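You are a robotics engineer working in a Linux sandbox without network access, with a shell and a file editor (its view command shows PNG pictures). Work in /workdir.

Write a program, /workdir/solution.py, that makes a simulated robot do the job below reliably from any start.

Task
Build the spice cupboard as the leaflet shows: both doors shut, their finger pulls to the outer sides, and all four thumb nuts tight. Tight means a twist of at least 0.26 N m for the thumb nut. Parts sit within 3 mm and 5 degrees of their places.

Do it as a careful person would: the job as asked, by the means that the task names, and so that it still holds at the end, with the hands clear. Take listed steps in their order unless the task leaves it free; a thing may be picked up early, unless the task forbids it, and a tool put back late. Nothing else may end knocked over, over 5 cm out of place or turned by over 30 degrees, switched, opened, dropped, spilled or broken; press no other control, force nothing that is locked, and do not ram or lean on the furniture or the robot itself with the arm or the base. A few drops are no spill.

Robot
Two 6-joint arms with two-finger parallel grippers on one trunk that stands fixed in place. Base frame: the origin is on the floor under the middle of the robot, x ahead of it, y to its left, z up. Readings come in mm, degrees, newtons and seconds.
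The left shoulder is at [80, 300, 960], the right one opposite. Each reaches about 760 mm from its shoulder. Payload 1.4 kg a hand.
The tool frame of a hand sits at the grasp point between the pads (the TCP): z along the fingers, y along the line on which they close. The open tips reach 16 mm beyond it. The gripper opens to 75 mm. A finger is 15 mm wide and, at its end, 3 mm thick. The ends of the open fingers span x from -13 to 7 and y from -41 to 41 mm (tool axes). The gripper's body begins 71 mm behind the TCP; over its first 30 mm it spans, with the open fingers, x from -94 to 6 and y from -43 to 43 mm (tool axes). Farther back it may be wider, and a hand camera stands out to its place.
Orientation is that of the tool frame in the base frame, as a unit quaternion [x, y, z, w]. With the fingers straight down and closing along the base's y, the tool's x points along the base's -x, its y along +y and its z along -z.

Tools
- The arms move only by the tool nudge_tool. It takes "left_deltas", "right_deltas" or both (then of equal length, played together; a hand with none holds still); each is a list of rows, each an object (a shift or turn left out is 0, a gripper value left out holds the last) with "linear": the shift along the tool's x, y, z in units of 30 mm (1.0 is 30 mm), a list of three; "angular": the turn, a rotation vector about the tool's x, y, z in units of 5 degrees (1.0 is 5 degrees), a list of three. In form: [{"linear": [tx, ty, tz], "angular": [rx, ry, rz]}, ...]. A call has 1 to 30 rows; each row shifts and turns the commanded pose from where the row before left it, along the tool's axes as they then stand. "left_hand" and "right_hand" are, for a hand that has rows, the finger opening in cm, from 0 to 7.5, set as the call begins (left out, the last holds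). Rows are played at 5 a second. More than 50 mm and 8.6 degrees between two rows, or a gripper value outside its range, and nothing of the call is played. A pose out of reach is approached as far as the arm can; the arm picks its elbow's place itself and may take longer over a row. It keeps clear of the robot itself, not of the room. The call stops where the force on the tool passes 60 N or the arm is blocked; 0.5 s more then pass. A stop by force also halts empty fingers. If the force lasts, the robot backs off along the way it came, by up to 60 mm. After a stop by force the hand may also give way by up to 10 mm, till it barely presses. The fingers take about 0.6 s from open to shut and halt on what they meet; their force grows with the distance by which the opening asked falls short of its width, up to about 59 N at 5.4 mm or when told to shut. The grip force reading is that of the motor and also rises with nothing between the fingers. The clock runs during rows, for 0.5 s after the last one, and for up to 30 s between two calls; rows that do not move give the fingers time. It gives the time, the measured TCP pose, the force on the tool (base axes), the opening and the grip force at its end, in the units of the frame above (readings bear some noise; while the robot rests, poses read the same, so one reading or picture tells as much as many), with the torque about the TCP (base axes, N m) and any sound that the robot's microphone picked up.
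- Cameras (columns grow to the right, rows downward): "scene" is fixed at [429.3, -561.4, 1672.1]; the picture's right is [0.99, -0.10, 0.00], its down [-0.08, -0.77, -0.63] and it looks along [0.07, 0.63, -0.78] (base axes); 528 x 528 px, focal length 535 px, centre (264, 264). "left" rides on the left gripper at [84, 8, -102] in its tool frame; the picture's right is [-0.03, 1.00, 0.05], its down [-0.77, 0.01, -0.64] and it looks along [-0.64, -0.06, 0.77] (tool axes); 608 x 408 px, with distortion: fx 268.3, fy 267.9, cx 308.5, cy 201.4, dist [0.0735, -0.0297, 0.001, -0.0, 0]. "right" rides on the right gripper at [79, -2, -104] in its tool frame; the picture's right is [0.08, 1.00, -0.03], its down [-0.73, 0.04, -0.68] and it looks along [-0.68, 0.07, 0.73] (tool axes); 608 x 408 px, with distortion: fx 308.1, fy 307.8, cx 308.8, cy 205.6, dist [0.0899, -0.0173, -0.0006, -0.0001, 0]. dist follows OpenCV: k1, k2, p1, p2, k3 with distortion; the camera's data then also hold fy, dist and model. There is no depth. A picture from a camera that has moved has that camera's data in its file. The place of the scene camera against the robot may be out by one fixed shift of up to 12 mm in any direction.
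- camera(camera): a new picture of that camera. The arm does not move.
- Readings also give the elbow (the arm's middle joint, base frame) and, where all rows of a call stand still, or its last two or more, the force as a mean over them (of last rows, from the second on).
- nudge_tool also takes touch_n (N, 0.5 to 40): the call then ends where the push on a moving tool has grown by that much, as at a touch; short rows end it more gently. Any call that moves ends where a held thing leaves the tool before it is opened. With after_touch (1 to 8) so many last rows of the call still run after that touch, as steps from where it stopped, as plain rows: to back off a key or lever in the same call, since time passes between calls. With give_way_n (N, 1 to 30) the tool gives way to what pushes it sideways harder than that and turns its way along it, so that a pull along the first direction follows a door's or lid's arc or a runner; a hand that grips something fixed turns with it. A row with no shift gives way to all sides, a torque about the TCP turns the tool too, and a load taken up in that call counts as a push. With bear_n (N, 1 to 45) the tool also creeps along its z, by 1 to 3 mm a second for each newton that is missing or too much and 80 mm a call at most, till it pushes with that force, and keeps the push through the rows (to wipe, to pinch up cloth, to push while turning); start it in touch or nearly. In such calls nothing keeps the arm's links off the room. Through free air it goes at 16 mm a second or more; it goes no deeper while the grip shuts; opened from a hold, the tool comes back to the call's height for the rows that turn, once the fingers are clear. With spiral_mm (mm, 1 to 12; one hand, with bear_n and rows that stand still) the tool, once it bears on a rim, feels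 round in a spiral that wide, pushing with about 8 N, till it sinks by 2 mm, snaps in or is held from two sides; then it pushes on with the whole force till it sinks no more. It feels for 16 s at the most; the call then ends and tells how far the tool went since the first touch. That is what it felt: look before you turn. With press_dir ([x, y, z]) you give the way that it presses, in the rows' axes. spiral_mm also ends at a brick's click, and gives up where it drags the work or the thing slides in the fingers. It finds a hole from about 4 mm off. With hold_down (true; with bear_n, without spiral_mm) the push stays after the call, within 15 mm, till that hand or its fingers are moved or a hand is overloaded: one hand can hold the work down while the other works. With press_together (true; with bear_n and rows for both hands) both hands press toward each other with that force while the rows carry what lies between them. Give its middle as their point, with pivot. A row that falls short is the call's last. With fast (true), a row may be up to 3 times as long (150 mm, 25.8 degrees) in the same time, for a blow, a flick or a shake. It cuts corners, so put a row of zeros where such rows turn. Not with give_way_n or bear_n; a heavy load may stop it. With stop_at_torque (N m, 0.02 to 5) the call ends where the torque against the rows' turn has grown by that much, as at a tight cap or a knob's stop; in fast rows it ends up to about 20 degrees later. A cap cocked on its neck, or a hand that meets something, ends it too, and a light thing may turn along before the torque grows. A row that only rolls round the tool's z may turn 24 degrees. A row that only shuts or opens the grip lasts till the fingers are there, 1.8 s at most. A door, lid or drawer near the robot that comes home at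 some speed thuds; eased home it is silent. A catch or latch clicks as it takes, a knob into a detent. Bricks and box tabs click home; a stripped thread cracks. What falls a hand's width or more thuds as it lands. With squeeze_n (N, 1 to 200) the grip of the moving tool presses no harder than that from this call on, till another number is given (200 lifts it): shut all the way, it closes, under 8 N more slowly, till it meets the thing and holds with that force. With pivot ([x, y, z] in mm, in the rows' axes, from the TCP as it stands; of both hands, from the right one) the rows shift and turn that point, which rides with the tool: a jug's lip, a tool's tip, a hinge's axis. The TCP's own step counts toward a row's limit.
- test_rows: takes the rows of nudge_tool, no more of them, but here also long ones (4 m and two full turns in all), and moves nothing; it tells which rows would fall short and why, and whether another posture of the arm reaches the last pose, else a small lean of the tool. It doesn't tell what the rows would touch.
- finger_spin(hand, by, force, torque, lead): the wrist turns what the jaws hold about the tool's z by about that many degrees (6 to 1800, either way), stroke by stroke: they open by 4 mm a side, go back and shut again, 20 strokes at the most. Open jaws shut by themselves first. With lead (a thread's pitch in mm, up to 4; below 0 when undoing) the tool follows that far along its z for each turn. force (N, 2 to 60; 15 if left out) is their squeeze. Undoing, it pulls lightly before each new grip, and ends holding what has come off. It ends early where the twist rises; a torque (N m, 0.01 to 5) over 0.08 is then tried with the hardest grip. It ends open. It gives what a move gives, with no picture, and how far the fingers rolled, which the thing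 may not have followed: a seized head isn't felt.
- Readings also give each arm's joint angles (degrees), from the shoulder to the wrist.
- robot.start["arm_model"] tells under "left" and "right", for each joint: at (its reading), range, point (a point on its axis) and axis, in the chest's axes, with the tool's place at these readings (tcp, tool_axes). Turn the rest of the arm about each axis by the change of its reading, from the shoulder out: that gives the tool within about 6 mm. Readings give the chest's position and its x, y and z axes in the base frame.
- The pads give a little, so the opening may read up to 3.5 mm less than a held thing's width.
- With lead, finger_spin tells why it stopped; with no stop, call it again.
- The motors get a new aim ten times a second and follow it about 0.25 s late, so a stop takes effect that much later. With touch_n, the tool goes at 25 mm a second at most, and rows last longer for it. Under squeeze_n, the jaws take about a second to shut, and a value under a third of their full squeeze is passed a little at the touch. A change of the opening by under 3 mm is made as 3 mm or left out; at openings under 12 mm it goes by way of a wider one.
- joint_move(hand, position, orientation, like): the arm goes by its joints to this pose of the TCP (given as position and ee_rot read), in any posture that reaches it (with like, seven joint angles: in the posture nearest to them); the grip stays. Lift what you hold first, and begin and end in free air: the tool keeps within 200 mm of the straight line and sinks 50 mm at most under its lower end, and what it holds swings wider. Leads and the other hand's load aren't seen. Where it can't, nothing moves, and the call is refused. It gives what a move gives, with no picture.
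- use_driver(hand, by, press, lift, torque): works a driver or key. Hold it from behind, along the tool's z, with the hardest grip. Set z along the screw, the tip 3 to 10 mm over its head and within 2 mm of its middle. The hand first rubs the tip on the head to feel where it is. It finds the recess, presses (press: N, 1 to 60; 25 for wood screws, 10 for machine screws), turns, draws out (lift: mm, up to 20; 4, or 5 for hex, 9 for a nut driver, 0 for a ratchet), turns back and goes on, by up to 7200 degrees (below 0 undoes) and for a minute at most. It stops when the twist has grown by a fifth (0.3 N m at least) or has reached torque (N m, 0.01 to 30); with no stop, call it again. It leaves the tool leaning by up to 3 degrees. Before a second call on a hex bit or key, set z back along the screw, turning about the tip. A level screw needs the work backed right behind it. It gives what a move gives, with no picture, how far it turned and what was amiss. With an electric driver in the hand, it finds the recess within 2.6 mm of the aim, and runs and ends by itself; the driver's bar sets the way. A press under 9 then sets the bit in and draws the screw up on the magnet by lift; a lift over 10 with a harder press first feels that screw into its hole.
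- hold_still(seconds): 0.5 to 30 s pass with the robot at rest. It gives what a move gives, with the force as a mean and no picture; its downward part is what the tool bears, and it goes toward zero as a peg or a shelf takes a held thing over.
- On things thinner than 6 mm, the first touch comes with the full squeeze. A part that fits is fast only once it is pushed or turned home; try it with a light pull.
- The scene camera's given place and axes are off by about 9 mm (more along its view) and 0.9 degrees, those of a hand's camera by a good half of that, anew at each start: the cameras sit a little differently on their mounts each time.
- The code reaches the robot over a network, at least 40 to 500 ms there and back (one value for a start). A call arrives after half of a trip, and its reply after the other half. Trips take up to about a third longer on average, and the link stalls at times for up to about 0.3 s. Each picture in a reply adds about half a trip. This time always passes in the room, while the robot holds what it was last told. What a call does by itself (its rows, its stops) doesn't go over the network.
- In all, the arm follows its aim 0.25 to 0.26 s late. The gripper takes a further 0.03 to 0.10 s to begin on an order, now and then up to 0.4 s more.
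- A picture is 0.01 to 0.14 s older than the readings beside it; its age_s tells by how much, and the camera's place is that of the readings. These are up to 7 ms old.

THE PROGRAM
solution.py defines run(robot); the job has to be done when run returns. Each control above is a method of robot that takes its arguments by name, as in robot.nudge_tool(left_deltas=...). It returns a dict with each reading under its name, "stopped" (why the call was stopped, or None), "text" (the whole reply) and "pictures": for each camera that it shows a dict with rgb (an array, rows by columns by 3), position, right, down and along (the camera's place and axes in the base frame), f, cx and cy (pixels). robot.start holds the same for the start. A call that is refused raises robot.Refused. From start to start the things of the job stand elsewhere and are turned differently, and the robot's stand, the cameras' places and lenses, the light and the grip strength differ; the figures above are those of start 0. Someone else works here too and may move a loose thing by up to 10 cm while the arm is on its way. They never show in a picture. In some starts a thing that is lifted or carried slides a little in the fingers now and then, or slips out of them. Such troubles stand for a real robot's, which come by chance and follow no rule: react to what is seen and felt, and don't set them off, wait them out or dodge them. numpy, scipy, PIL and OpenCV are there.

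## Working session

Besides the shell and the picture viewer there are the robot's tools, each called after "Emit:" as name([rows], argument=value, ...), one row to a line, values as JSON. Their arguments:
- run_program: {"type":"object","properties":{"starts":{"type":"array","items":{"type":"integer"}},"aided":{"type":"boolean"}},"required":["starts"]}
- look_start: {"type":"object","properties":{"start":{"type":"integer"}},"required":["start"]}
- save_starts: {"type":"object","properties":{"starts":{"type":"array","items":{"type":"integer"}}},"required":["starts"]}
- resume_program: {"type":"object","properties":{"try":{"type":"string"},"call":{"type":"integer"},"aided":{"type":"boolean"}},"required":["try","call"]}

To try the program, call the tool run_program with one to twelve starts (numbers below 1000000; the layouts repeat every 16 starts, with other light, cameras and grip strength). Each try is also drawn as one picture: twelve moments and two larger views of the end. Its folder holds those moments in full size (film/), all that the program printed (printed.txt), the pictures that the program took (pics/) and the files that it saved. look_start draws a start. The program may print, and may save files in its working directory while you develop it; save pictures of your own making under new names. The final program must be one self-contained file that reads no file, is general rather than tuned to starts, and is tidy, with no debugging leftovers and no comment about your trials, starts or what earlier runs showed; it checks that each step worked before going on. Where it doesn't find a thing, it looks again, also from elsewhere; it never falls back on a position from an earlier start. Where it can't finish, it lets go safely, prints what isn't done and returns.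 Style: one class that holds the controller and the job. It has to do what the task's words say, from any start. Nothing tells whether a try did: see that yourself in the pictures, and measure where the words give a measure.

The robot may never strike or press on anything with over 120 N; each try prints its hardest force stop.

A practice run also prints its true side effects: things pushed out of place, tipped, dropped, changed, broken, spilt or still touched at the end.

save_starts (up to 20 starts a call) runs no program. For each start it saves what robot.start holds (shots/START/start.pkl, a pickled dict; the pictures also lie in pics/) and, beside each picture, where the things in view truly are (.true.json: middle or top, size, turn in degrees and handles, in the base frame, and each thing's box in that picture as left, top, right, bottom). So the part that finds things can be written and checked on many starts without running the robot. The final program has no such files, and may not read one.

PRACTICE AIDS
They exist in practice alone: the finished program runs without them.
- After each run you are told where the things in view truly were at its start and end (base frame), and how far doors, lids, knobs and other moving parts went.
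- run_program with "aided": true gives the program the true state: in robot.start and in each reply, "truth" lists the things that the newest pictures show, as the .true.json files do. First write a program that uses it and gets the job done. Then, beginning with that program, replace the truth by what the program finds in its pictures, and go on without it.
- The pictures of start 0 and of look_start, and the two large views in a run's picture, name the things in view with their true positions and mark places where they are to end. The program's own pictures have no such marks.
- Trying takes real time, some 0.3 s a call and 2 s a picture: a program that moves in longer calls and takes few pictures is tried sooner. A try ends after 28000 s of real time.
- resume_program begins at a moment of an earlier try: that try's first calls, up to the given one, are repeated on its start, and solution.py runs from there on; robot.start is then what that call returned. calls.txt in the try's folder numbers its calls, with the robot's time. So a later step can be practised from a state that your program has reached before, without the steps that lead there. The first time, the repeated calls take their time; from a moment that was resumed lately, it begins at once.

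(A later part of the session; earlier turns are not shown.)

```bash
cd /workdir && cat src/10_state.py src/20_vision.py
```

```text
class CupboardBuilder:
    """The controller and the job."""

    def __init__(self, robot):
        self.robot = robot
        self.rng = np.random.default_rng(0)
        self.x, self.P = np.zeros(0), np.zeros((0, 0))
        self.size, self.level = self.unknowns([0.04, 10])
        self.scene = self.unknowns([12, 12, 14] + [0.9 * DEG] * 3)
        self.glare = {camera: self.unknowns([0.15])[0] for camera in ("scene", *SIDE)}
        self.arms, self.lenses, self.holds, self.base, self.memory = {}, {}, {}, None, 26
        self.bodies, self.racks, self.views, self.unseen, self.strays = [], [], [], [], []
        for hand in SIDE:
            errors = self.unknowns(np.r_[WOBBLE, OFFSET, 0.3 * SAG, 0.4 * PLAY, TRIM])
            self.x[errors[12:24]] = np.r_[SAG, PLAY]
            self.arms[hand] = Record(
                errors=errors, wobble=errors[:6], mount=self.unknowns([3.5, 3.5, 8] + [0.35 * DEG] * 3),
                fingers=[self.new_body(side + " finger", np.eye(4), [0.15, 0.1, 0.15, 0, 0, 0], hand) for side in SIDE],
                q=None, drift=np.zeros(6), load=None, firm=False, ahead=[])
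        self.read(robot.start)
        for hand, arm in self.arms.items():
            arm.command = forward(hand, arm.q)
            arm.camera = inverse(arm.command) @ self.given_pose(robot.start["pictures"][hand])
            for x, z in ((250, 760), (450, 760), (350, 960)):
                self.trust(hand, shift(x, shoulder(hand)[1], z) @ FINGERS_DOWN)
        self.first_doubt = self.P.copy()

    # ------------------------------------------------------------ what is known

    def unknowns(self, spreads):
        """Adds unknowns to the filter and returns their indices."""
        first = len(self.x)
        self.x = np.r_[self.x, np.zeros(len(spreads))]
        self.P = np.pad(self.P, (0, len(spreads)))
        index = np.arange(first, len(self.x))
        self.loosen(index, spreads)
        return index

    def loosen(self, index, spreads, keep=1.0):
        """Keeps this share of some unknowns and adds fresh doubt to them."""
        keep = np.broadcast_to(keep, len(index))
        self.x[index] *= keep
        self.P[index] *= keep[:, None]
        self.P[:, index] *= keep
        self.P[index, index] += np.square(spreads)

    @property
    def scale(self):
        return 1 + self.x[self.size]

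    @property
    def bench(self):
        return BENCH_GUESS + self.x[self.level]

    def size_of(self, body):
        return 1 + body.shape.scaled * self.x[self.size]

    def new_body(self, kind, pose, spreads, parent="bench"):
        body = Record(number=len(self.x), kind=kind, placed=False, shape=SHAPES[kind], index=self.unknowns(np.zeros(6)))
        self.attach(body, parent, pose, spreads)
        return body

    def attach(self, body, parent, pose, spreads):
        """Gives a body a new pose on the bench, the base or a hand; spreads in mm and degrees."""
        body.parent, body.pose = parent, pose
        self.loosen(body.index, np.r_[spreads[:3], np.multiply(spreads[3:], DEG)], keep=0.0)

    def doubt(self, body, spreads):
        """Adds doubt to a body's pose; to a held body's along the axes of the tool."""
        held = isinstance(body.parent, str) and body.parent in SIDE
        M = twists(inverse(body.pose) if held else np.eye(4)) * np.r_[spreads[:3], np.multiply(spreads[3:], DEG)]
        self.P[np.ix_(body.index, body.index)] += M @ M.T

    @staticmethod
    def sharpened(hand, q, tool, turn_weight):
        """Rounded joint angles, made finer by a reading of the tool's pose."""
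        frames, weight = links(hand, q), np.repeat([turn_weight / 140, turn_weight], 3)
        J = weight[:, None] * joint_twists(inverse(frames[-1]) @ frames)
        return q + J.T @ np.linalg.solve(J @ J.T + np.eye(6), weight * six_of(inverse(frames[-1]) @ tool))

    def read(self, reply, shaken=None):
        """Takes in a reply's readings."""
        self.reply = reply
        for hand, arm in self.arms.items():
            j, side = reply[hand + "_joint angles"], SIDE[hand]
            q = np.array([-side * j[0], j[1], j[3], j[4], side * (j[5] - 90), side * j[6]]) * DEG
            tool = shift(*reply[hand + "_position"])
            tool[:3, :3] = Rotation.from_quat(reply[hand + "_ee_rot"]).as_matrix()
            q = self.sharpened(hand, q, tool, 0.7)
            if arm.q is not None and (hand == shaken or np.abs(q - arm.q).max() > 0.12 * DEG):
                moved = np.abs(q - arm.q) / DEG + 2 * (hand == shaken)
                arm.drift = np.clip(arm.drift + (q - arm.q) / (0.4 * DEG), -1, 1) * (hand != shaken)
                keep = np.exp(-moved / 10 - moved.max() / 40)
                self.loosen(arm.wobble, WOBBLE * np.sqrt(1 - keep ** 2), keep)
            self.set_posture(hand, q, reply[hand + "_opening"], arm.drift)

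    def set_posture(self, hand, q, opening, drift):
        arm = self.arms[hand]
        arm.q, arm.opening, arm.drift = q, opening, drift
        for finger, side in zip(arm.fingers, SIDE.values()):
            finger.pose = shift(0, side * opening / 2, 0)

    def postures(self):
        return {hand: (arm.q, arm.opening, arm.drift) for hand, arm in self.arms.items()}

    def error_terms(self, hand, q, drift=0.0):
        """How each of an arm's unknowns moves its joints from their readings."""
        frames = shift(*-shoulder(hand)) @ links(hand, q)
        J = joint_twists(frames)
        weight = frames[-1] @ [-CRANK, 0, -105, 1]
        lever = J[..., 4, :] * weight[..., :1] - J[..., 3, :] * weight[..., 1:2] - J[..., 2, :]
        weighted = np.swapaxes(J, -1, -2) * np.repeat([1e-6, 0.1], 3)
        trim = np.linalg.solve(weighted @ J + 1e-6 * np.eye(6), weighted)
        needed = np.abs(trim @ self.x[self.arms[hand].errors[24:]]).max(-1)
        factors = (1.0, 1.0, lever / [1, 500, 400, 150, 100, 50], np.clip(lever / 5 - drift, -1, 1))
        return np.concatenate([np.broadcast_to(f, q.shape)[..., None] * np.eye(6) for f in factors]
                              + [trim / np.maximum(1, needed / TRIM_LIMIT)[..., None, None]], -1)

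    def joint_error(self, hand, q, drift=0.0):
        return self.error_terms(hand, q, drift) @ self.x[self.arms[hand].errors]

    def as_read(self, hand, q):
        """The readings that go with these true joint angles."""
        read = np.array(q)
        for share in (1, 1, 1, 0.7, 0.7, 0.7, 0.7):
            read = read + share * (q - self.joint_error(hand, read) - read)
        return read

    def joints(self, hand):
        """The true joint angles."""
        arm = self.arms[hand]
        return arm.q + self.joint_error(hand, arm.q, arm.drift)

    def trust(self, hand, tool):
        """An arm reads about true with its fingers down, straight ahead of its shoulder."""
        T, J = self.hand_frame(hand, backward(hand, tool))
        gain, self.P = self.narrowed(twists(shift(*-T[:3, 3]))[:3] @ J, np.full(3, 1.8 ** -2))
        self.x = self.x + gain(tool[:3, 3] + UP - T[:3, 3])

    def frame(self, what):
        """The true pose of the bench, a hand or a body, and its twist for each unknown."""
        if not isinstance(what, str):
            T, J = self.frame(what.parent)
            T = T @ what.pose @ motion(self.x[what.index])
            J[:, what.index] = twists(T)
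            return T, J
        if what == "bench":
            J = np.zeros((6, len(self.x)))
            J[2, self.level] = 1
            return shift(0, 0, self.bench), J
        return self.hand_frame(what, self.arms[what].q)

    def hand_frame(self, hand, q):
        arm, J = self.arms[hand], np.zeros((6, len(self.x)))
        terms = self.error_terms(hand, q, arm.drift)
        frames = links(hand, q + terms @ self.x[arm.errors])
        J[:, arm.errors] = joint_twists(frames) @ terms
        return frames[-1], J

    def where(self, what):
        return self.frame(what)[0]

    def sized(self, T):
        """A pose between drawn parts at their true size."""
        T = np.array(T)
        T[..., :3, 3] *= self.scale
        return T

    def middle(self, body):
        return carry(self.where(body), [body.shape.middle * self.size_of(body)])[0]

    def solids(self, body):
        return body.shape.solids * (1, 1, 1, self.size_of(body)) @ inverse(self.where(body))

    def lens_pose(self, hand):
        return self.arms[hand].camera @ motion(self.x[self.arms[hand].mount])

    def hand_blocks(self, hand, tool, opening):
        """The gripper as convex blocks, each a pair of planes and corners; first what its own camera sees."""
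        fingers = [tool @ np.diag([1, side, 1, 1]) @ shift(0, opening / 2, 0) for side in (1, -1)]
        return ([(FINGER_PLANES @ inverse(T), carry(T, FINGER)) for T in fingers]
                + [block(b, tool) for b in [box((-95, 8), opening / 2 + 28, (-70, -55))] + HAND_BOXES]
                + [block(CAMERA_BOX, tool @ self.lens_pose(hand))])

    def arm_blocks(self, hand, q, opening):
        frames = links(hand, q)
        return self.hand_blocks(hand, frames[6], opening) + [block(b, frames[j]) for j, b in ARM_BOXES]

    # ------------------------------------------------------------ seeing

    @staticmethod
    def given_pose(picture):
        T = shift(*picture["position"])
        T[:3, :3] = Rotation.from_matrix(np.c_[picture["right"], picture["down"], picture["along"]]).as_matrix()
        return T

    def prepare(self, camera, picture):
        """A picture with its lens data and, for each direction, the distance to the nearest edge."""
        rgb = np.asarray(picture["rgb"], np.float32)
        smooth = cv2.GaussianBlur(rgb, (0, 0), 0.9)
        gx, gy = cv2.Sobel(smooth, -1, 1, 0, scale=1 / 8), cv2.Sobel(smooth, -1, 0, 1, scale=1 / 8)
        best = (gx ** 2 + gy ** 2).argmax(-1)[..., None]
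        gx, gy = np.take_along_axis(gx, best, -1)[..., 0], np.take_along_axis(gy, best, -1)[..., 0]
        grain = max(0.5, float(np.percentile(np.hypot(gx, gy)[::3, ::3], 40)))
        found = cv2.Canny((gx * 64).astype(np.int16), (gy * 64).astype(np.int16),
                          64 * (1 + 1.5 * grain), 64 * (2 + 2.5 * grain), L2gradient=True) > 0
        angle = np.arctan2(gx[found], -gy[found])
        distance = np.empty((DIRECTIONS,) + found.shape, np.float32)
        for k in range(DIRECTIONS):
            free = np.ones(found.shape, np.uint8)
            free[found] = np.abs(np.sin(angle - k * np.pi / DIRECTIONS)) > np.sin(19 * DEG)
            distance[k] = cv2.distanceTransform(free, cv2.DIST_L2, 3)
        red, green, blue = np.moveaxis(smooth + 8, -1, 0)
        colours = {"blue": (blue > 1.35 * red) & (blue > 1.1 * green),
                   "pink": (red > 1.25 * green) & (blue > 0.9 * green) & (red > blue),
                   "dark": red < 0.6 * cv2.blur(red, (61, 61))}
        return Record(camera=camera, given=self.given_pose(picture), rgb=rgb.astype(np.uint8), grain=grain, colours=colours,
                      distance=(np.minimum(distance, 25) * 10).astype(np.uint8),
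                      focal=np.array([picture["f"], picture.get("fy", picture["f"])]),
                      centre=np.array([picture["cx"], picture["cy"]]) - 0.5,
                      lens=np.array(picture.get("dist", np.zeros(5))), pose=None, arms=self.postures())

    def camera_frame(self, view):
        if view.pose is not None:
            T, J = self.frame("bench")
            return T @ view.pose, J
        if view.camera == "scene":
            T, J, index = view.given, np.zeros((6, len(self.x))), self.scene
        else:
            T, J = self.hand_frame(view.camera, view.arms[view.camera][0])
            T, index = T @ self.arms[view.camera].camera, self.arms[view.camera].mount
        T = T @ motion(self.x[index])
        J[:, index] = twists(T)
        return T, J

    @staticmethod
    def project(view, pose, points, border=3):
        """Pixels of world points, and which of them fall inside the picture."""
        c = (points - pose[:3, 3]) @ pose[:3, :3]
        depth = np.maximum(c[..., 2], 1.0)
        x, y = c[..., 0] / depth, c[..., 1] / depth
        r2 = np.minimum(x * x + y * y, 2.5)
        k1, k2, p1, p2, k3 = view.lens
        gain = 1 + r2 * (k1 + r2 * (k2 + r2 * k3)) + 2 * (p1 * y + p2 * x)
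        pixels = np.stack([x * gain + p2 * r2, y * gain + p1 * r2], -1) * view.focal + view.centre
        high, wide = view.rgb.shape[:2]
        u, v = pixels[..., 0], pixels[..., 1]
        inside = (depth > 15) & (r2 < 2.5) & (np.minimum(u, v) > border)
        return pixels, inside & (u < wide - 1 - border) & (v < high - 1 - border)

    @staticmethod
    def hidden(eye, points, solids):
        """Which points lie behind any of the convex solids."""
        out = np.zeros(len(points), bool)
        points = np.c_[points, np.ones(len(points))].astype(np.float32)
        for planes, a in zip(solids.astype(np.float32), (solids @ np.r_[eye, 1]).astype(np.float32)):
            facing = a > 0
            if facing.any():
                behind = np.flatnonzero((planes[facing] @ points.T).max(0) < 0)
                if len(behind):
                    b = planes @ points[behind].T
                    t = a[:, None] / (a[:, None] - b + 1e-9)
                    leaves = np.where(b[~facing] > 0, t[~facing], 1).min(0)
                    out[behind[t[facing].max(0) < leaves]] = True
        return out

    def screens(self, view):
        """All that can hide something in this view."""
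        solids = [self.solids(body) + (0, 0, 0, 0.25) for body in self.bodies + self.racks]
        for hand, (q, opening, _) in view.arms.items():
            planes = np.array([b[0] for b in self.arm_blocks(hand, q + self.joint_error(hand, q), opening)])
            solids.append(planes[:4] - (0, 0, 0, 0.5) if hand == view.camera else planes - (0, 0, 0, 1.5))
        return np.concatenate(solids)

    def edge_points(self, body, rows, eye):
        """World middles and directions of some of a body's edge pieces."""
        T, size = self.where(body), self.size_of(body)
        points, along = carry(T, rows[:, :3] * size), rows[:, 3:6] @ T[:3, :3].T
        return points + unit(np.cross(along, points - eye)) * rows[:, 7:] * size, along

    def visible(self, view, bodies):
        """For each body that shows, which of its edge pieces do."""
        pose = self.camera_frame(view)[0]
        eye = pose[:3, 3]
        points = np.concatenate([self.edge_points(body, body.shape.edges, eye)[0] for body in bodies])
        counts = [len(body.shape.edges) for body in bodies]
        radius = np.abs(np.concatenate([body.shape.edges[:, 7:] for body in bodies]))
        seen = self.project(view, pose, points)[1]
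        test = seen & np.repeat([len(body.shape.solids) > 0 for body in bodies], counts)
        if test.any():
            probes = points + unit(eye - points) * 3 * radius.clip(0, 3)
            seen[test] = ~self.hidden(eye, probes[test], self.screens(view))
        return [(body, np.flatnonzero(s)) for body, s in zip(bodies, np.split(seen, np.cumsum(counts))) if s.sum() >= 4]

    def outline(self, view, shown):
        """Where the shown edge pieces should be in the picture, and how the unknowns move them."""
        pose, camera_twists = self.camera_frame(view)
        columns = []
        for number, (body, which) in enumerate(shown):
            rows = body.shape.edges[which]
            T, J = self.frame(body)
            points, along = self.edge_points(body, rows, pose[:3, 3])
            probed = self.project(view, pose, points[:, None] + np.r_[np.zeros((1, 3)), 0.1 * np.eye(3)])[0]
            G = np.swapaxes(probed[:, 1:] - probed[:, :1], 1, 2) * 10
            A = (np.concatenate([G, np.cross(points[:, None], G)], -1).reshape(-1, 6) @ (J - camera_twists))
            if view.pose is None:
                A[:, self.size] = (G @ (rows[:, :3] @ T[:3, :3].T)[..., None]).ravel() * body.shape.scaled
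            span = (G @ along[..., None])[..., 0] * rows[:, 6:7]
            columns.append((probed[:, 0], span, A.reshape(len(rows), 2, -1), body.shape.labels[which] + 1000 * number))
        pixels, span, A, label = (np.concatenate(c) for c in zip(*columns))
        length = 2 * np.linalg.norm(span, axis=1)
        return Record(view=view, pixels=pixels, span=span, normal=unit(span)[:, ::-1] * (-1, 1), A=A, length=length,
                      share=length / (12 + np.bincount(label, length)[label] / 4))

    @staticmethod
    def direction_bins(span):
        return np.round(np.arctan2(span[..., 1], span[..., 0]) * DIRECTIONS / np.pi).astype(int) % DIRECTIONS

    def search(self, outlines):
        """Within what the filter allows, the change of the unknowns that lays the outlines on edges."""
        length, A, pixels, span = (np.concatenate([getattr(e, name) for e in outlines])
                                   for name in ("length", "A", "pixels", "span"))
        pick = np.sort(self.rng.choice(len(length), min(len(length), 220), replace=False, p=length / length.sum()))
        ends = np.searchsorted(pick, np.cumsum([0] + [len(e.length) for e in outlines]))
        A = A[pick].reshape(-1, len(self.x))
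        used = np.flatnonzero(np.abs(A).max(0) > 1e-9)
        values, vectors = np.linalg.eigh(self.P[np.ix_(used, used)])
        U, S, _ = np.linalg.svd(A[:, used] @ (vectors * np.sqrt(values.clip(0))), full_matrices=False)
        reach = S / np.sqrt(len(pick))
        n = min(6, int((reach > 0.3).sum()))
        if reach[0] < 0.7:
            return np.zeros(len(self.x))
        modes, reach = (U[:, :n] * S[:n]).T.astype(np.float32), reach[:n]
        bins = self.direction_bins(span[pick])
        weight = np.minimum(length[pick], 6).astype(np.float32)
        rest = (pixels[pick] + 0.5).astype(np.float32)

        def score(z, tolerance):
            at = ((z.astype(np.float32) @ modes).reshape(len(z), -1, 2) + rest).astype(np.int32)
            near = np.maximum(0, 1 - np.arange(256, dtype=np.float32) / (10 * tolerance))
            total = 0
            for e, a, b in zip(outlines, ends, ends[1:]):
                high, wide = e.view.rgb.shape[:2]
                cells = (bins[a:b] * high + at[:, a:b, 1].clip(0, high - 1)) * wide + at[:, a:b, 0].clip(0, wide - 1)
                total = total + near[e.view.distance.ravel()[cells]] @ weight[a:b]
            return total / weight.sum() - 0.003 * (z ** 2).sum(1)

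        count = int(np.clip(np.prod(1 + reach / 1.5) * 60, 150, 6000))
        z = np.r_[np.zeros((1, n)), self.rng.normal(0, 1.4, (count, n))]
        tolerance = np.clip(reach[0] / 2.5, 2.0, 9.0)
        for keep in (24, 16, 10, 6, 4, 3, 2, 1)[0 if reach[0] > 4 else 3:]:
            ranked = z[np.argsort(-score(z, tolerance))[:400]]
            best = []
            while len(ranked) and len(best) < keep:
                best.append(ranked[0])
                ranked = ranked[np.linalg.norm((ranked - ranked[0]) * reach, axis=1) > tolerance]
            step = np.minimum(0.35 * tolerance / reach, 0.7)
            z = np.r_[best, np.repeat(best, 100, 0) + self.rng.normal(0, 1, (100 * len(best), n)) * step
                      * self.rng.uniform(0.2, 1, (100 * len(best), 1))]
            tolerance = max(2.0, tolerance * 0.72)
        z = z[score(z, tolerance).argmax()]
        return self.P @ (A.T @ (U[:, :n] @ (z / S[:n])))

    @staticmethod
    def measure(view, edges, window):
        """Across each edge piece: how far the picture's edge lies, how clear it is, and its bright side."""
        steps = np.arange(-5, 5.01, 0.5)
        at = (edges.pixels[:, None, None] + edges.normal[:, None, None] * steps[:, None, None]
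              + edges.span[:, None, None] * np.linspace(-0.75, 0.75, 5)[:, None])
        at = at.reshape(len(at), -1, 2).astype(np.float32)
        profile = cv2.remap(view.rgb.astype(np.float32), at, None, cv2.INTER_CUBIC, borderMode=cv2.BORDER_REPLICATE)
        profile = profile.reshape(len(at), len(steps), 5, 3).mean(2)
        slope = (profile[:, 3:] - profile[:, :-3]) / 1.5
        steps = steps[3:] - 0.75
        strength = np.sqrt((slope ** 2).mean(-1))
        left, middle, right = strength[:, :-2], strength[:, 1:-1], strength[:, 2:]
        peak = (middle >= left) & (middle > right) & (middle > 1.2 + 1.2 * view.grain)
        peak &= middle > 0.2 * strength.max(1, keepdims=True)
        merit = peak * np.sqrt(middle) * np.exp(-0.5 * (steps[1:-1] / window) ** 2)
        k = (np.arange(len(at)), merit.argmax(1))
        offset = steps[1:-1][k[1]] + 0.25 * (right[k] - left[k]) / np.maximum(2 * middle[k] - left[k] - right[k], 1e-6)
        clarity = peak[k] * middle[k] / (middle[k] + 3 + 2 * view.grain)
        return np.where(peak[k], offset, 9.0), clarity, np.tanh(slope[:, 1:-1][k].mean(-1) / 25)

    def narrowed(self, H, weight):
        """The Kalman gain of these measurements, as a function, and the doubt that they leave."""
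        used = np.flatnonzero(np.abs(H).max(0) > 1e-9)
        H = H[:, used]
        information = H.T @ (H * weight[:, None])
        K = self.P[:, used] @ np.linalg.inv(np.eye(len(used)) + information @ self.P[np.ix_(used, used)])
        P = self.P - K @ information @ self.P[used]
        return lambda offset: K @ (H.T @ (weight * offset)), (P + P.T) / 2

    def refine(self, sights, start):
        """An iterated Kalman update from this first guess; nothing is committed."""
        prior = self.x
        self.x = prior + start
        for window in (1.8, 1.2, 0.9, 0.8):
            outlines = [self.outline(*sight) for sight in sights]
            for e in outlines:
                offset, clarity, bright = self.measure(e.view, e, window)
                glare = self.glare[e.view.camera]
                e.H = (e.normal[:, None] @ e.A)[:, 0]
                e.H[:, glare] = -bright * (e.view.pose is None)
                e.offset = offset + bright * self.x[glare]
                e.weight = e.share * clarity * np.maximum(0, 1 - (e.offset / (2 * window)) ** 2) ** 2 / 0.35 ** 2
            H, offset, weight, length = (np.concatenate([getattr(e, name) for e in outlines])
                                         for name in ("H", "offset", "weight", "length"))
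            gain, P = self.narrowed(H, weight)
            self.x = prior + gain(offset + H @ (self.x - prior))
        x, self.x = self.x, prior
        return Record(x=x, P=P, outlines=outlines, extent=length.sum(),
                      quality=length @ (np.abs(offset) < 0.8) / length.sum())

    def match(self, views, bodies):
        """Fits these bodies together to the pictures."""
        prior, start = self.x, np.zeros(len(self.x))
        for first in (True, False):
            self.x = prior + start
            sights = [(view, shown) for view in views if (shown := self.visible(view, bodies))]
            self.x = prior
            if not sights:
                return Record(quality=0.0, extent=0.0)
            if first:
                start = self.search([self.outline(*sight) for sight in sights])
            if not start.any():
                break
        return self.refine(sights, start)
```

```bash
cd /workdir && cat src/25_find.py
```

```text
    # ------------------------------------------------------------ finding

    def fixed(self, views):
        """Earlier views, each with its camera held where it was found to be."""
        return [Record(**{**vars(view), "pose": view.place}) for view in views]

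    def level_map(self, views, grid, height, tolerance, colour=None):
        """For a level plane over the bench: how well the views agree on an edge (in each direction) or a colour."""
        bench = self.where("bench")
        points = carry(bench, np.dstack([*grid, np.full(grid[0].shape, height)]).reshape(-1, 3))
        points = points.reshape(grid[0].shape + (3,))
        angles = np.arange(DIRECTIONS) * np.pi / DIRECTIONS
        total = np.zeros((1 if colour else DIRECTIONS,) + grid[0].shape, np.float32)
        count = np.full(grid[0].shape, 0.7, np.float32)
        for view in views:
            pose = self.camera_frame(view)[0]
            coarse = points[2::4, 2::4]
            middle, seen = self.project(view, pose, coarse)
            seen[seen] = ~self.hidden(pose[:3, 3], coarse[seen], self.screens(view))
            slopes = np.stack([self.project(view, pose, coarse + bench[:3, k])[0] - middle for k in (0, 1)], -2)
            bins = self.direction_bins(np.c_[np.cos(angles), np.sin(angles)] @ slopes)
            i, j = np.nonzero(seen.repeat(4, 0).repeat(4, 1))
            pixels, inside = self.project(view, pose, points[i, j])
            i, j, (u, v) = i[inside], j[inside], (pixels[inside] + 0.5).astype(int).T
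            weight = np.minimum(1, np.abs(np.linalg.det(slopes)) * 5).astype(np.float32)[i // 4, j // 4]
            if colour:
                value = view.colours[colour][v, u]
            else:
                near = np.maximum(0, 1 - view.distance * np.float32(0.1 / tolerance))
                chance = np.array([cv2.blur(n[::4, ::4], (9, 9)) for n in near])
                k = bins[i // 4, j // 4].T
                value = near[k, v, u] - 0.7 * chance[k, v // 4, u // 4]
            total[:, i, j] += value * weight
            count[i, j] += weight
        return total / count

    def guesses(self, kind, views, rest, area, yaws, tolerance=3.0):
        """Likely poses of a part that rests so on the bench, by its level edges and its colour; the best first."""
        form = SHAPES[kind]
        size = self.scale ** form.scaled
        points, along = carry(rest, form.edges[:, :3] * size), form.edges[:, 3:6] @ rest[:3, :3].T
        solids = form.solids * (1, 1, 1, size) @ inverse(rest) + (0, 0, 0, 0.25)
        upper = (np.abs(along[:, 2]) < 0.2) & (np.bincount(form.labels, np.abs(along[:, 2]))[form.labels] < 3)
        for eye in corners(lambda a, b: np.array([700 * a, 700 * b, 2000])):
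            upper &= ~self.hidden(eye, points, solids)
        reach = np.cumsum(form.edges[:, 6] * upper)
        n = int(np.clip(reach[-1] / 6, 24, 100))
        chosen = np.searchsorted(reach, (np.arange(n) + 0.5) / n * reach[-1])
        pieces = [(points[k], np.arctan2(along[k, 1], along[k, 0]), None) for k in chosen]
        if form.colour:
            name, end = form.colour
            spots = np.linspace(end, np.multiply(end, (1, -1, 1)), 10)
            pieces += [(point, 0, name) for point in carry(rest, spots * size)]
        pad = 2 + int(np.linalg.norm(points[:, :2], axis=1).max() / CELL)
        inner = (np.diff(area, axis=0)[0] / CELL).astype(int)
        grid = (np.indices((inner + 2 * pad + 4) // 4 * 4) - pad) * CELL + area[0][:, None, None]
        maps, found = {}, []
        for yaw in yaws:
            score = np.zeros(inner, np.float32)
            for point, angle, colour in pieces:
                key = round(point[2] / 5), colour
                if key not in maps:
                    maps[key] = self.level_map(views, grid, point[2], tolerance, colour)
                i, j = np.round(turn(2, yaw)[:2, :2] @ point[:2] / CELL).astype(int) + pad
                layer = maps[key][round((angle + yaw) * DIRECTIONS / np.pi) % len(maps[key])]
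                score += layer[i:i + inner[0], j:j + inner[1]]
            peaks = (score == cv2.dilate(score, np.ones((7, 7)))) & (score > max(0.07 * n, 0.5 * score.max()))
            found += [(score[i, j] / n, *(area[0] + CELL * np.array([i, j])), yaw) for i, j in np.argwhere(peaks)]
        return [(score, shift(x, y, 0) @ turn(2, yaw) @ rest) for score, x, y, yaw in sorted(found, reverse=True)[:400]]

    def erase(self, views, bodies):
        """Takes the edges that these bodies account for out of the views."""
        for view in views:
            shown = self.visible(view, bodies)
            if shown:
                e = self.outline(view, shown)
                view.distance = view.distance.copy()
                for middle, span, k in zip(e.pixels, e.span, self.direction_bins(e.span)):
                    ends = np.round([middle - span, middle + span]).astype(int).tolist()
                    for layer in range(k - 2, k + 3):
                        cv2.line(view.distance[layer % DIRECTIONS], *ends, 60, 4)

    def overlaps(self, body, pose):
        """Whether the body would lie inside another one."""
        out = body.shape.edges[:, :3] - body.shape.middle
        points = carry(self.where("bench") @ pose, (body.shape.middle + out - 4 * unit(out)) * self.size_of(body))
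        others = [self.solids(other) for other in self.bodies + self.racks if other is not body]
        return bool(others) and (depth_in(np.concatenate(others), points) > 1.0).mean() > 0.03

    def locate(self, body, views, guesses, spreads, tries=5):
        """Fits the body from each of the best distinct guesses; gives the fits, the best first."""
        fold = SYMMETRY.get(body.kind, 1) % 24
        tried, fits = [], []
        for score, guess in guesses:
            if any(np.linalg.norm(guess[:3, 3] - T[:3, 3]) < 0.15 * body.shape.radius + 5
                   and np.cos(fold * (heading(guess @ inverse(T)))) > 0.8 for T in tried) or self.overlaps(body, guess):
                continue
            tried.append(guess)
            self.attach(body, "bench", guess, spreads)
            fit = self.match(views, [body])
            fit.merit, fit.guess = fit.quality * fit.extent / (fit.extent + 40) + 0.3 * score, guess
            fits += [fit] if fit.extent else []
            if len(tried) == tries:
                break
        return sorted(fits, key=lambda f: -f.merit)

    def take_in(self, kind, views, guesses, spreads, tries=4):
        """Adds a thing to what is known, if the views, each by itself, bear out one of the guesses."""
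        body = self.new_body(kind, np.eye(4), spreads)
        self.bodies.append(body)
        best = Record(merit=FOUND, pose=None)
        for fit in self.locate(body, views, guesses, spreads, tries)[:2]:
            self.attach(body, "bench", fit.guess @ motion(fit.x[body.index]), np.minimum(spreads, (1.2, 1.2, 1.2, 0.5, 0.5, 0.4)))
            single = [self.match([e.view], [body]) for e in sorted(fit.outlines, key=lambda e: -e.length.sum())[:6]]
            merit = sum(f.quality * f.extent for f in single) / (100 + sum(f.extent for f in single))
            self.note(kind, fit.merit, merit, body.pose)
            best = max(best, Record(merit=(merit + fit.merit) / 2, pose=body.pose), key=lambda f: f.merit)
        if best.pose is None:
            self.bodies.remove(body)
            self.x, self.P = self.x[:-6], self.P[:-6, :-6]
            return None
        self.attach(body, "bench", best.pose, np.multiply(spreads, 0.5))
        return body

    def note(self, *a):
        pass

    def area(self, x, y):
        """The bounds on the bench of a region that is given from the base."""
        tips = carry(inverse(self.where("bench")) @ self.where(self.base), box_corners(box(x, y, 0)))
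        return np.array([tips.min(0), tips.max(0)])[:, :2]

    def discover(self, kind, views, area=None):
        """Looks for one more thing of this kind in these views."""
        views = self.fixed(views)
        self.erase(views, self.bodies + self.racks)
        name = "full " + kind if kind in SLOTS else kind
        height, spreads = RESTING.get(kind, RESTING["flat"])
        area = self.area(*REGIONS.get(kind, WHOLE_BENCH)) if area is None else area
        yaws = np.arange(0, 2 * np.pi / SYMMETRY.get(kind, 1), 6 / SHAPES[kind].radius)
        guesses = self.guesses(name, views, shift(0, 0, height * self.scale), area, yaws, 1 + spreads[0])
        guesses = [g for g in guesses if np.hypot(g[1][0, 3] - 60, abs(g[1][1, 3]) - 300) < 810]
        body = self.take_in(name, views, guesses, spreads)
        if body and kind in SLOTS:
            self.racks.append(self.bodies.pop())
            body.kind, body.shape = kind, SHAPES[kind]
            parts = [self.new_body(part, self.sized(T), RACK_PLAY[part], body) for part, T in SLOTS[kind]]
            self.bodies += parts
            for part in parts:
                self.accept(self.match(views, [part]))
        return body

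    def find_leaflet(self):
        foot = inverse(self.where("bench")) @ self.where(self.base) @ shift(0, 0, -BASE_TOP)
        guesses = [(0.3, foot @ shift(x, y, 0) @ turn(1, 30 * DEG)) for x in (118, 162) for y in (-70, -25, 25, 70)]
        if self.take_in("leaflet", self.fixed(self.views), guesses, (14, 18, 1, 0.3, 0.5, 3), len(guesses)):
            self.racks.append(self.bodies.pop())
        else:
            self.unseen.append(block(box((-10, 100), 290, (0, 284)), self.where("bench") @ guesses[0][1] @ shift(0, 70, 0)))

    # ------------------------------------------------------------ looking

    def accept(self, fit):
        good = fit.quality > 0.45 + 8 / (fit.extent + 10)
        if good:
            self.x, self.P = fit.x, fit.P
        return good

    def register(self, view, focus=None):
        """Fits the known parts to a view. Tells whether it bears out the part in focus."""
        arm = self.arms.get(view.camera)
        if arm and arm.opening > 2 and not arm.load:
            self.accept(self.match([view], arm.fingers))
        others = [body for body in self.bodies if body is not focus]
        if others:
            self.accept(self.match([view], others))
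        seen = False
        if focus:
            fit, before = self.match([view], [focus]), self.P.copy()
            if fit.quality < 0.6:
                self.doubt(focus, (4, 3, 4, 2, 3, 2))
                fit = max(fit, self.match([view], [focus]), key=lambda f: f.quality + 0.15 * (f is fit))
                self.P = before
            seen = self.accept(fit)
        view.place = inverse(self.where("bench")) @ self.camera_frame(view)[0]
        return seen

    def look(self, camera, focus=None):
        picture = self.robot.camera(camera=camera)["pictures"][camera]
        if camera in SIDE:
            arm = self.arms[camera]
            arm.q = self.sharpened(camera, arm.q, self.given_pose(picture) @ inverse(arm.camera), 6.0)
        self.lenses[camera] = self.prepare(camera, picture)
        self.views = self.views[1 - self.memory:] + [self.lenses[camera]]
        return self.register(self.views[-1], focus)

    def recalibrate(self):
        """Goes through all views again, starting from what is known by now."""
        now = self.postures()
        self.P[:] = 0
        self.P[:len(self.first_doubt), :len(self.first_doubt)] = self.first_doubt / 2
        for body in self.bodies:
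            self.doubt(body, (3, 3, 0.3, 0.1, 0.1, 1) if body is self.base else (2, 2, 0.7, 0.5, 0.5, 1))
        for view in self.views:
            for hand, posture in view.arms.items():
                self.set_posture(hand, *posture)
                self.loosen(self.arms[hand].wobble, WOBBLE, keep=0.0)
            self.register(view)
        for hand, posture in now.items():
            self.set_posture(hand, *posture)

    def viewpoints(self, hand, target, distance, slopes):
        """Clear postures in which the hand's camera has the target beside its fingers, and where it then is."""
        toward = np.arctan2(*(target - shoulder(hand))[1::-1])
        swing, slope, roll, far = self.rng.uniform((-1.5, slopes[0] * DEG, -1, 0.85), (1.5, slopes[1] * DEG, 1, 1.4), (2500, 4)).T
        sight = shift(*target) @ turn(2, toward + swing) @ turn(1, -slope) @ turn(2, roll) @ shift(0, 0, far * distance)
        q, room = self.reach(hand, sight @ turn(1, 24 * DEG) @ FINGERS_DOWN @ shift(*-self.lens_pose(hand)[:3, 3]))
        keep = np.flatnonzero(room > 3 * DEG)[:250]
        keep = keep[self.clearance(hand, q[keep], AJAR, self.obstacles() + self.other_arm(hand)) > 20]
        return q[keep], sight[keep, :3, 3]

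    def look_over(self, hand, target, distance=370.0, focus=None):
        """Looks down on a spot from a side from which it has not been seen lately."""
        for slopes in ((10, 45), (45, 65)):
            q, eyes = self.viewpoints(hand, target, distance * (1 + slopes[0] / 200), slopes)
            if len(q):
                earlier = carry(self.where("bench"), [view.place[:3, 3] for view in self.views])
                novelty = np.linalg.norm(eyes[:, None] - earlier, axis=2).min(1).clip(0, 0.35 * distance)
                costs = 0.15 * effort(q, self.joints(hand)) + 0.3 * np.linalg.norm(eyes - target, axis=1) - novelty
                return self.look_from(hand, q, costs, focus)
        return False

    def look_from(self, hand, postures, costs, focus):
        """Looks from the cheapest of these postures that the arm can get to."""
        return any(self.travel(hand, q, AJAR, False) for q in postures[np.argsort(costs)[:3]]) and self.look(hand, focus)

    def offset_terms(self, part, points):
        """How the unknowns move these points of a part against the base."""
        (T, J), base = self.frame(part), self.frame(self.base)[1]
        return np.concatenate([np.diag([1, 1, 0.5]) @ twists(shift(*-p))[:3] @ (J - base) for p in carry(T, points)])

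    def watch(self, hand, part, points):
        """Brings a hand's camera to where it tells most about these points of a part, and looks."""
        terms, now = self.offset_terms(part, points), self.postures()[hand]
        spots = carry(self.where(part), points)
        postures = np.concatenate([self.viewpoints(hand, spot, distance, (20, 95))[0][:12]
                                   for spot, distance in ((spots.mean(0), 230), (spots[0], 210), (spots[-1], 210), (spots.mean(0), 330))])

        def doubt_left(q):
            self.set_posture(hand, q - self.joint_error(hand, q), AJAR, now[2])
            view = Record(**{**vars(self.lenses[hand]), "arms": self.postures()})
            shown = self.visible(view, [part] + [body for body in self.bodies if body.placed and body is not part])
            if not shown:
                return np.inf
            e = self.outline(view, shown)
            H = (e.normal[:, None] @ e.A)[:, 0]
            return np.sqrt(np.trace(terms @ self.narrowed(H, 2 * e.share)[1] @ terms.T) / len(points))

        self.loosen(self.arms[hand].wobble, WOBBLE, keep=0.0)
        costs = [doubt_left(q) * (2000 + effort(q, now[0]) + effort(q, UPRIGHT)) for q in postures]
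        self.set_posture(hand, *now)
        return self.look_from(hand, postures, costs, part)

    def park(self, hand, insist=True):
        tool = shift(215, 400 * SIDE[hand], 1030) @ turn(2, 30 * DEG * SIDE[hand]) @ turn(1, -15 * DEG) @ FINGERS_DOWN
        goal = backward(hand, tool)
        if effort(goal, self.joints(hand)) > 30 and not self.arms[hand].load:
            self.travel(hand, goal, insist=insist)

    def find_base(self):
        """Finds the base with its rods while the arms' errors are still unknown."""
        self.base = self.new_body("base", np.eye(4), np.zeros(6))
        self.base.placed = True
        for y, swing, hand in [(y, swing, hand) for y, swing in ((200, -12), (120, -30), (330, 10)) for hand in SIDE]:
            tool = shift(340, y * SIDE[hand], 1020) @ turn(2, swing * DEG * SIDE[hand]) @ turn(1, -10 * DEG) @ FINGERS_DOWN
            self.travel(hand, self.reach(hand, tool)[0], AJAR)
            self.look(hand)
            views = self.views[-1:]
            eye = (inverse(self.where("bench")) @ self.camera_frame(views[0])[0])[:3, 3]
            guesses = [g for z in np.linspace(-50, 50, 5) + BASE_TOP for g in self.guesses(
                "base", views, shift(0, 0, z), np.array([[380, -200], [750, 400]]), np.arange(-36, 37, 4) * DEG, 6)[:30]]
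            for _, T in guesses:
                T[:3, 3] = eye + (T[:3, 3] - eye) * (BASE_TOP - eye[2]) / (T[2, 3] - eye[2])
            self.bodies = [self.base]
            fits = self.locate(self.base, views, sorted(guesses, key=lambda g: -g[0]), (25, 25, 0.3, 0.1, 0.1, 4))
            if fits and fits[0].merit > 0.66 and self.accept(fits[0]):
                self.base.pose = fits[0].guess
                return hand
            self.bodies = []
            self.park(hand)
        raise RuntimeError("the base was not found")

    def survey(self):
        """Finds everything, and measures the arms' errors against the base."""
        self.unseen = [block(box((200, 1500), 1500, (0, 945)), np.eye(4)), block(box((680, 1500), 1500, (0, 1000)), np.eye(4))]
        for hand in SIDE:
            self.look(hand)
            self.park(hand)
        first = self.find_base()
        for hand in (first, OTHER[first]):
            for x, y in SURVEY_SPOTS[hand]:
                self.look_over(hand, carry(self.where(self.base), [(x, y, 0)])[0])
            self.park(hand)
        self.look("scene")
        self.unseen = [block(box(700, (-1500, -570), (-30, 110)), self.where(self.base))]
        self.recalibrate()
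        self.recalibrate()
        missing = [kind for kind in (*SLOTS, "shelf") if not self.discover(kind, self.views)]
        self.recalibrate()
        self.recalibrate()
        self.find_leaflet()
        missing = [kind for kind in missing + ["top", "rail", "track"] if not self.discover(kind, self.views)]
        for _ in range(4):
            self.discover("nut", self.views)
        for kind in missing:
            self.search_for(kind)

    def search_for(self, kind, near=None):
        """Looks for a thing from new places: first around a spot, then all over the bench."""
        spots = carry(self.where(self.base), [(x, y, 0) for x, y in sorted(SEARCH_SPOTS, key=lambda p: -p[1] * LIES.get(kind, 0))])
        for spot in spots if near is None else np.r_[[near], spots]:
            hand = "left" if spot[1] > 0 else "right"
            self.park(OTHER[hand])
            for _ in range(3):
                self.look_over(hand, np.r_[spot[:2], self.bench], 300.0)
            body = self.discover(kind, self.views[-3:], spot[:2] + np.array([[-210], [210]]))
            if body:
                return body
        raise RuntimeError(f"no {kind} was found")

    def refind(self, part):
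        """Finds a part again that is not where it was."""
        spot = self.middle(part)
        hand = "left" if spot[1] > 0 else "right"
        self.park(OTHER[hand])
        self.doubt(part, (4, 4, 1, 1, 1, 3))
        if not (self.look_over(hand, spot, 260.0, part) and self.look_over(hand, spot, 260.0, part)):
            self.bodies.remove(part)
            self.search_for(part.kind, spot)
```

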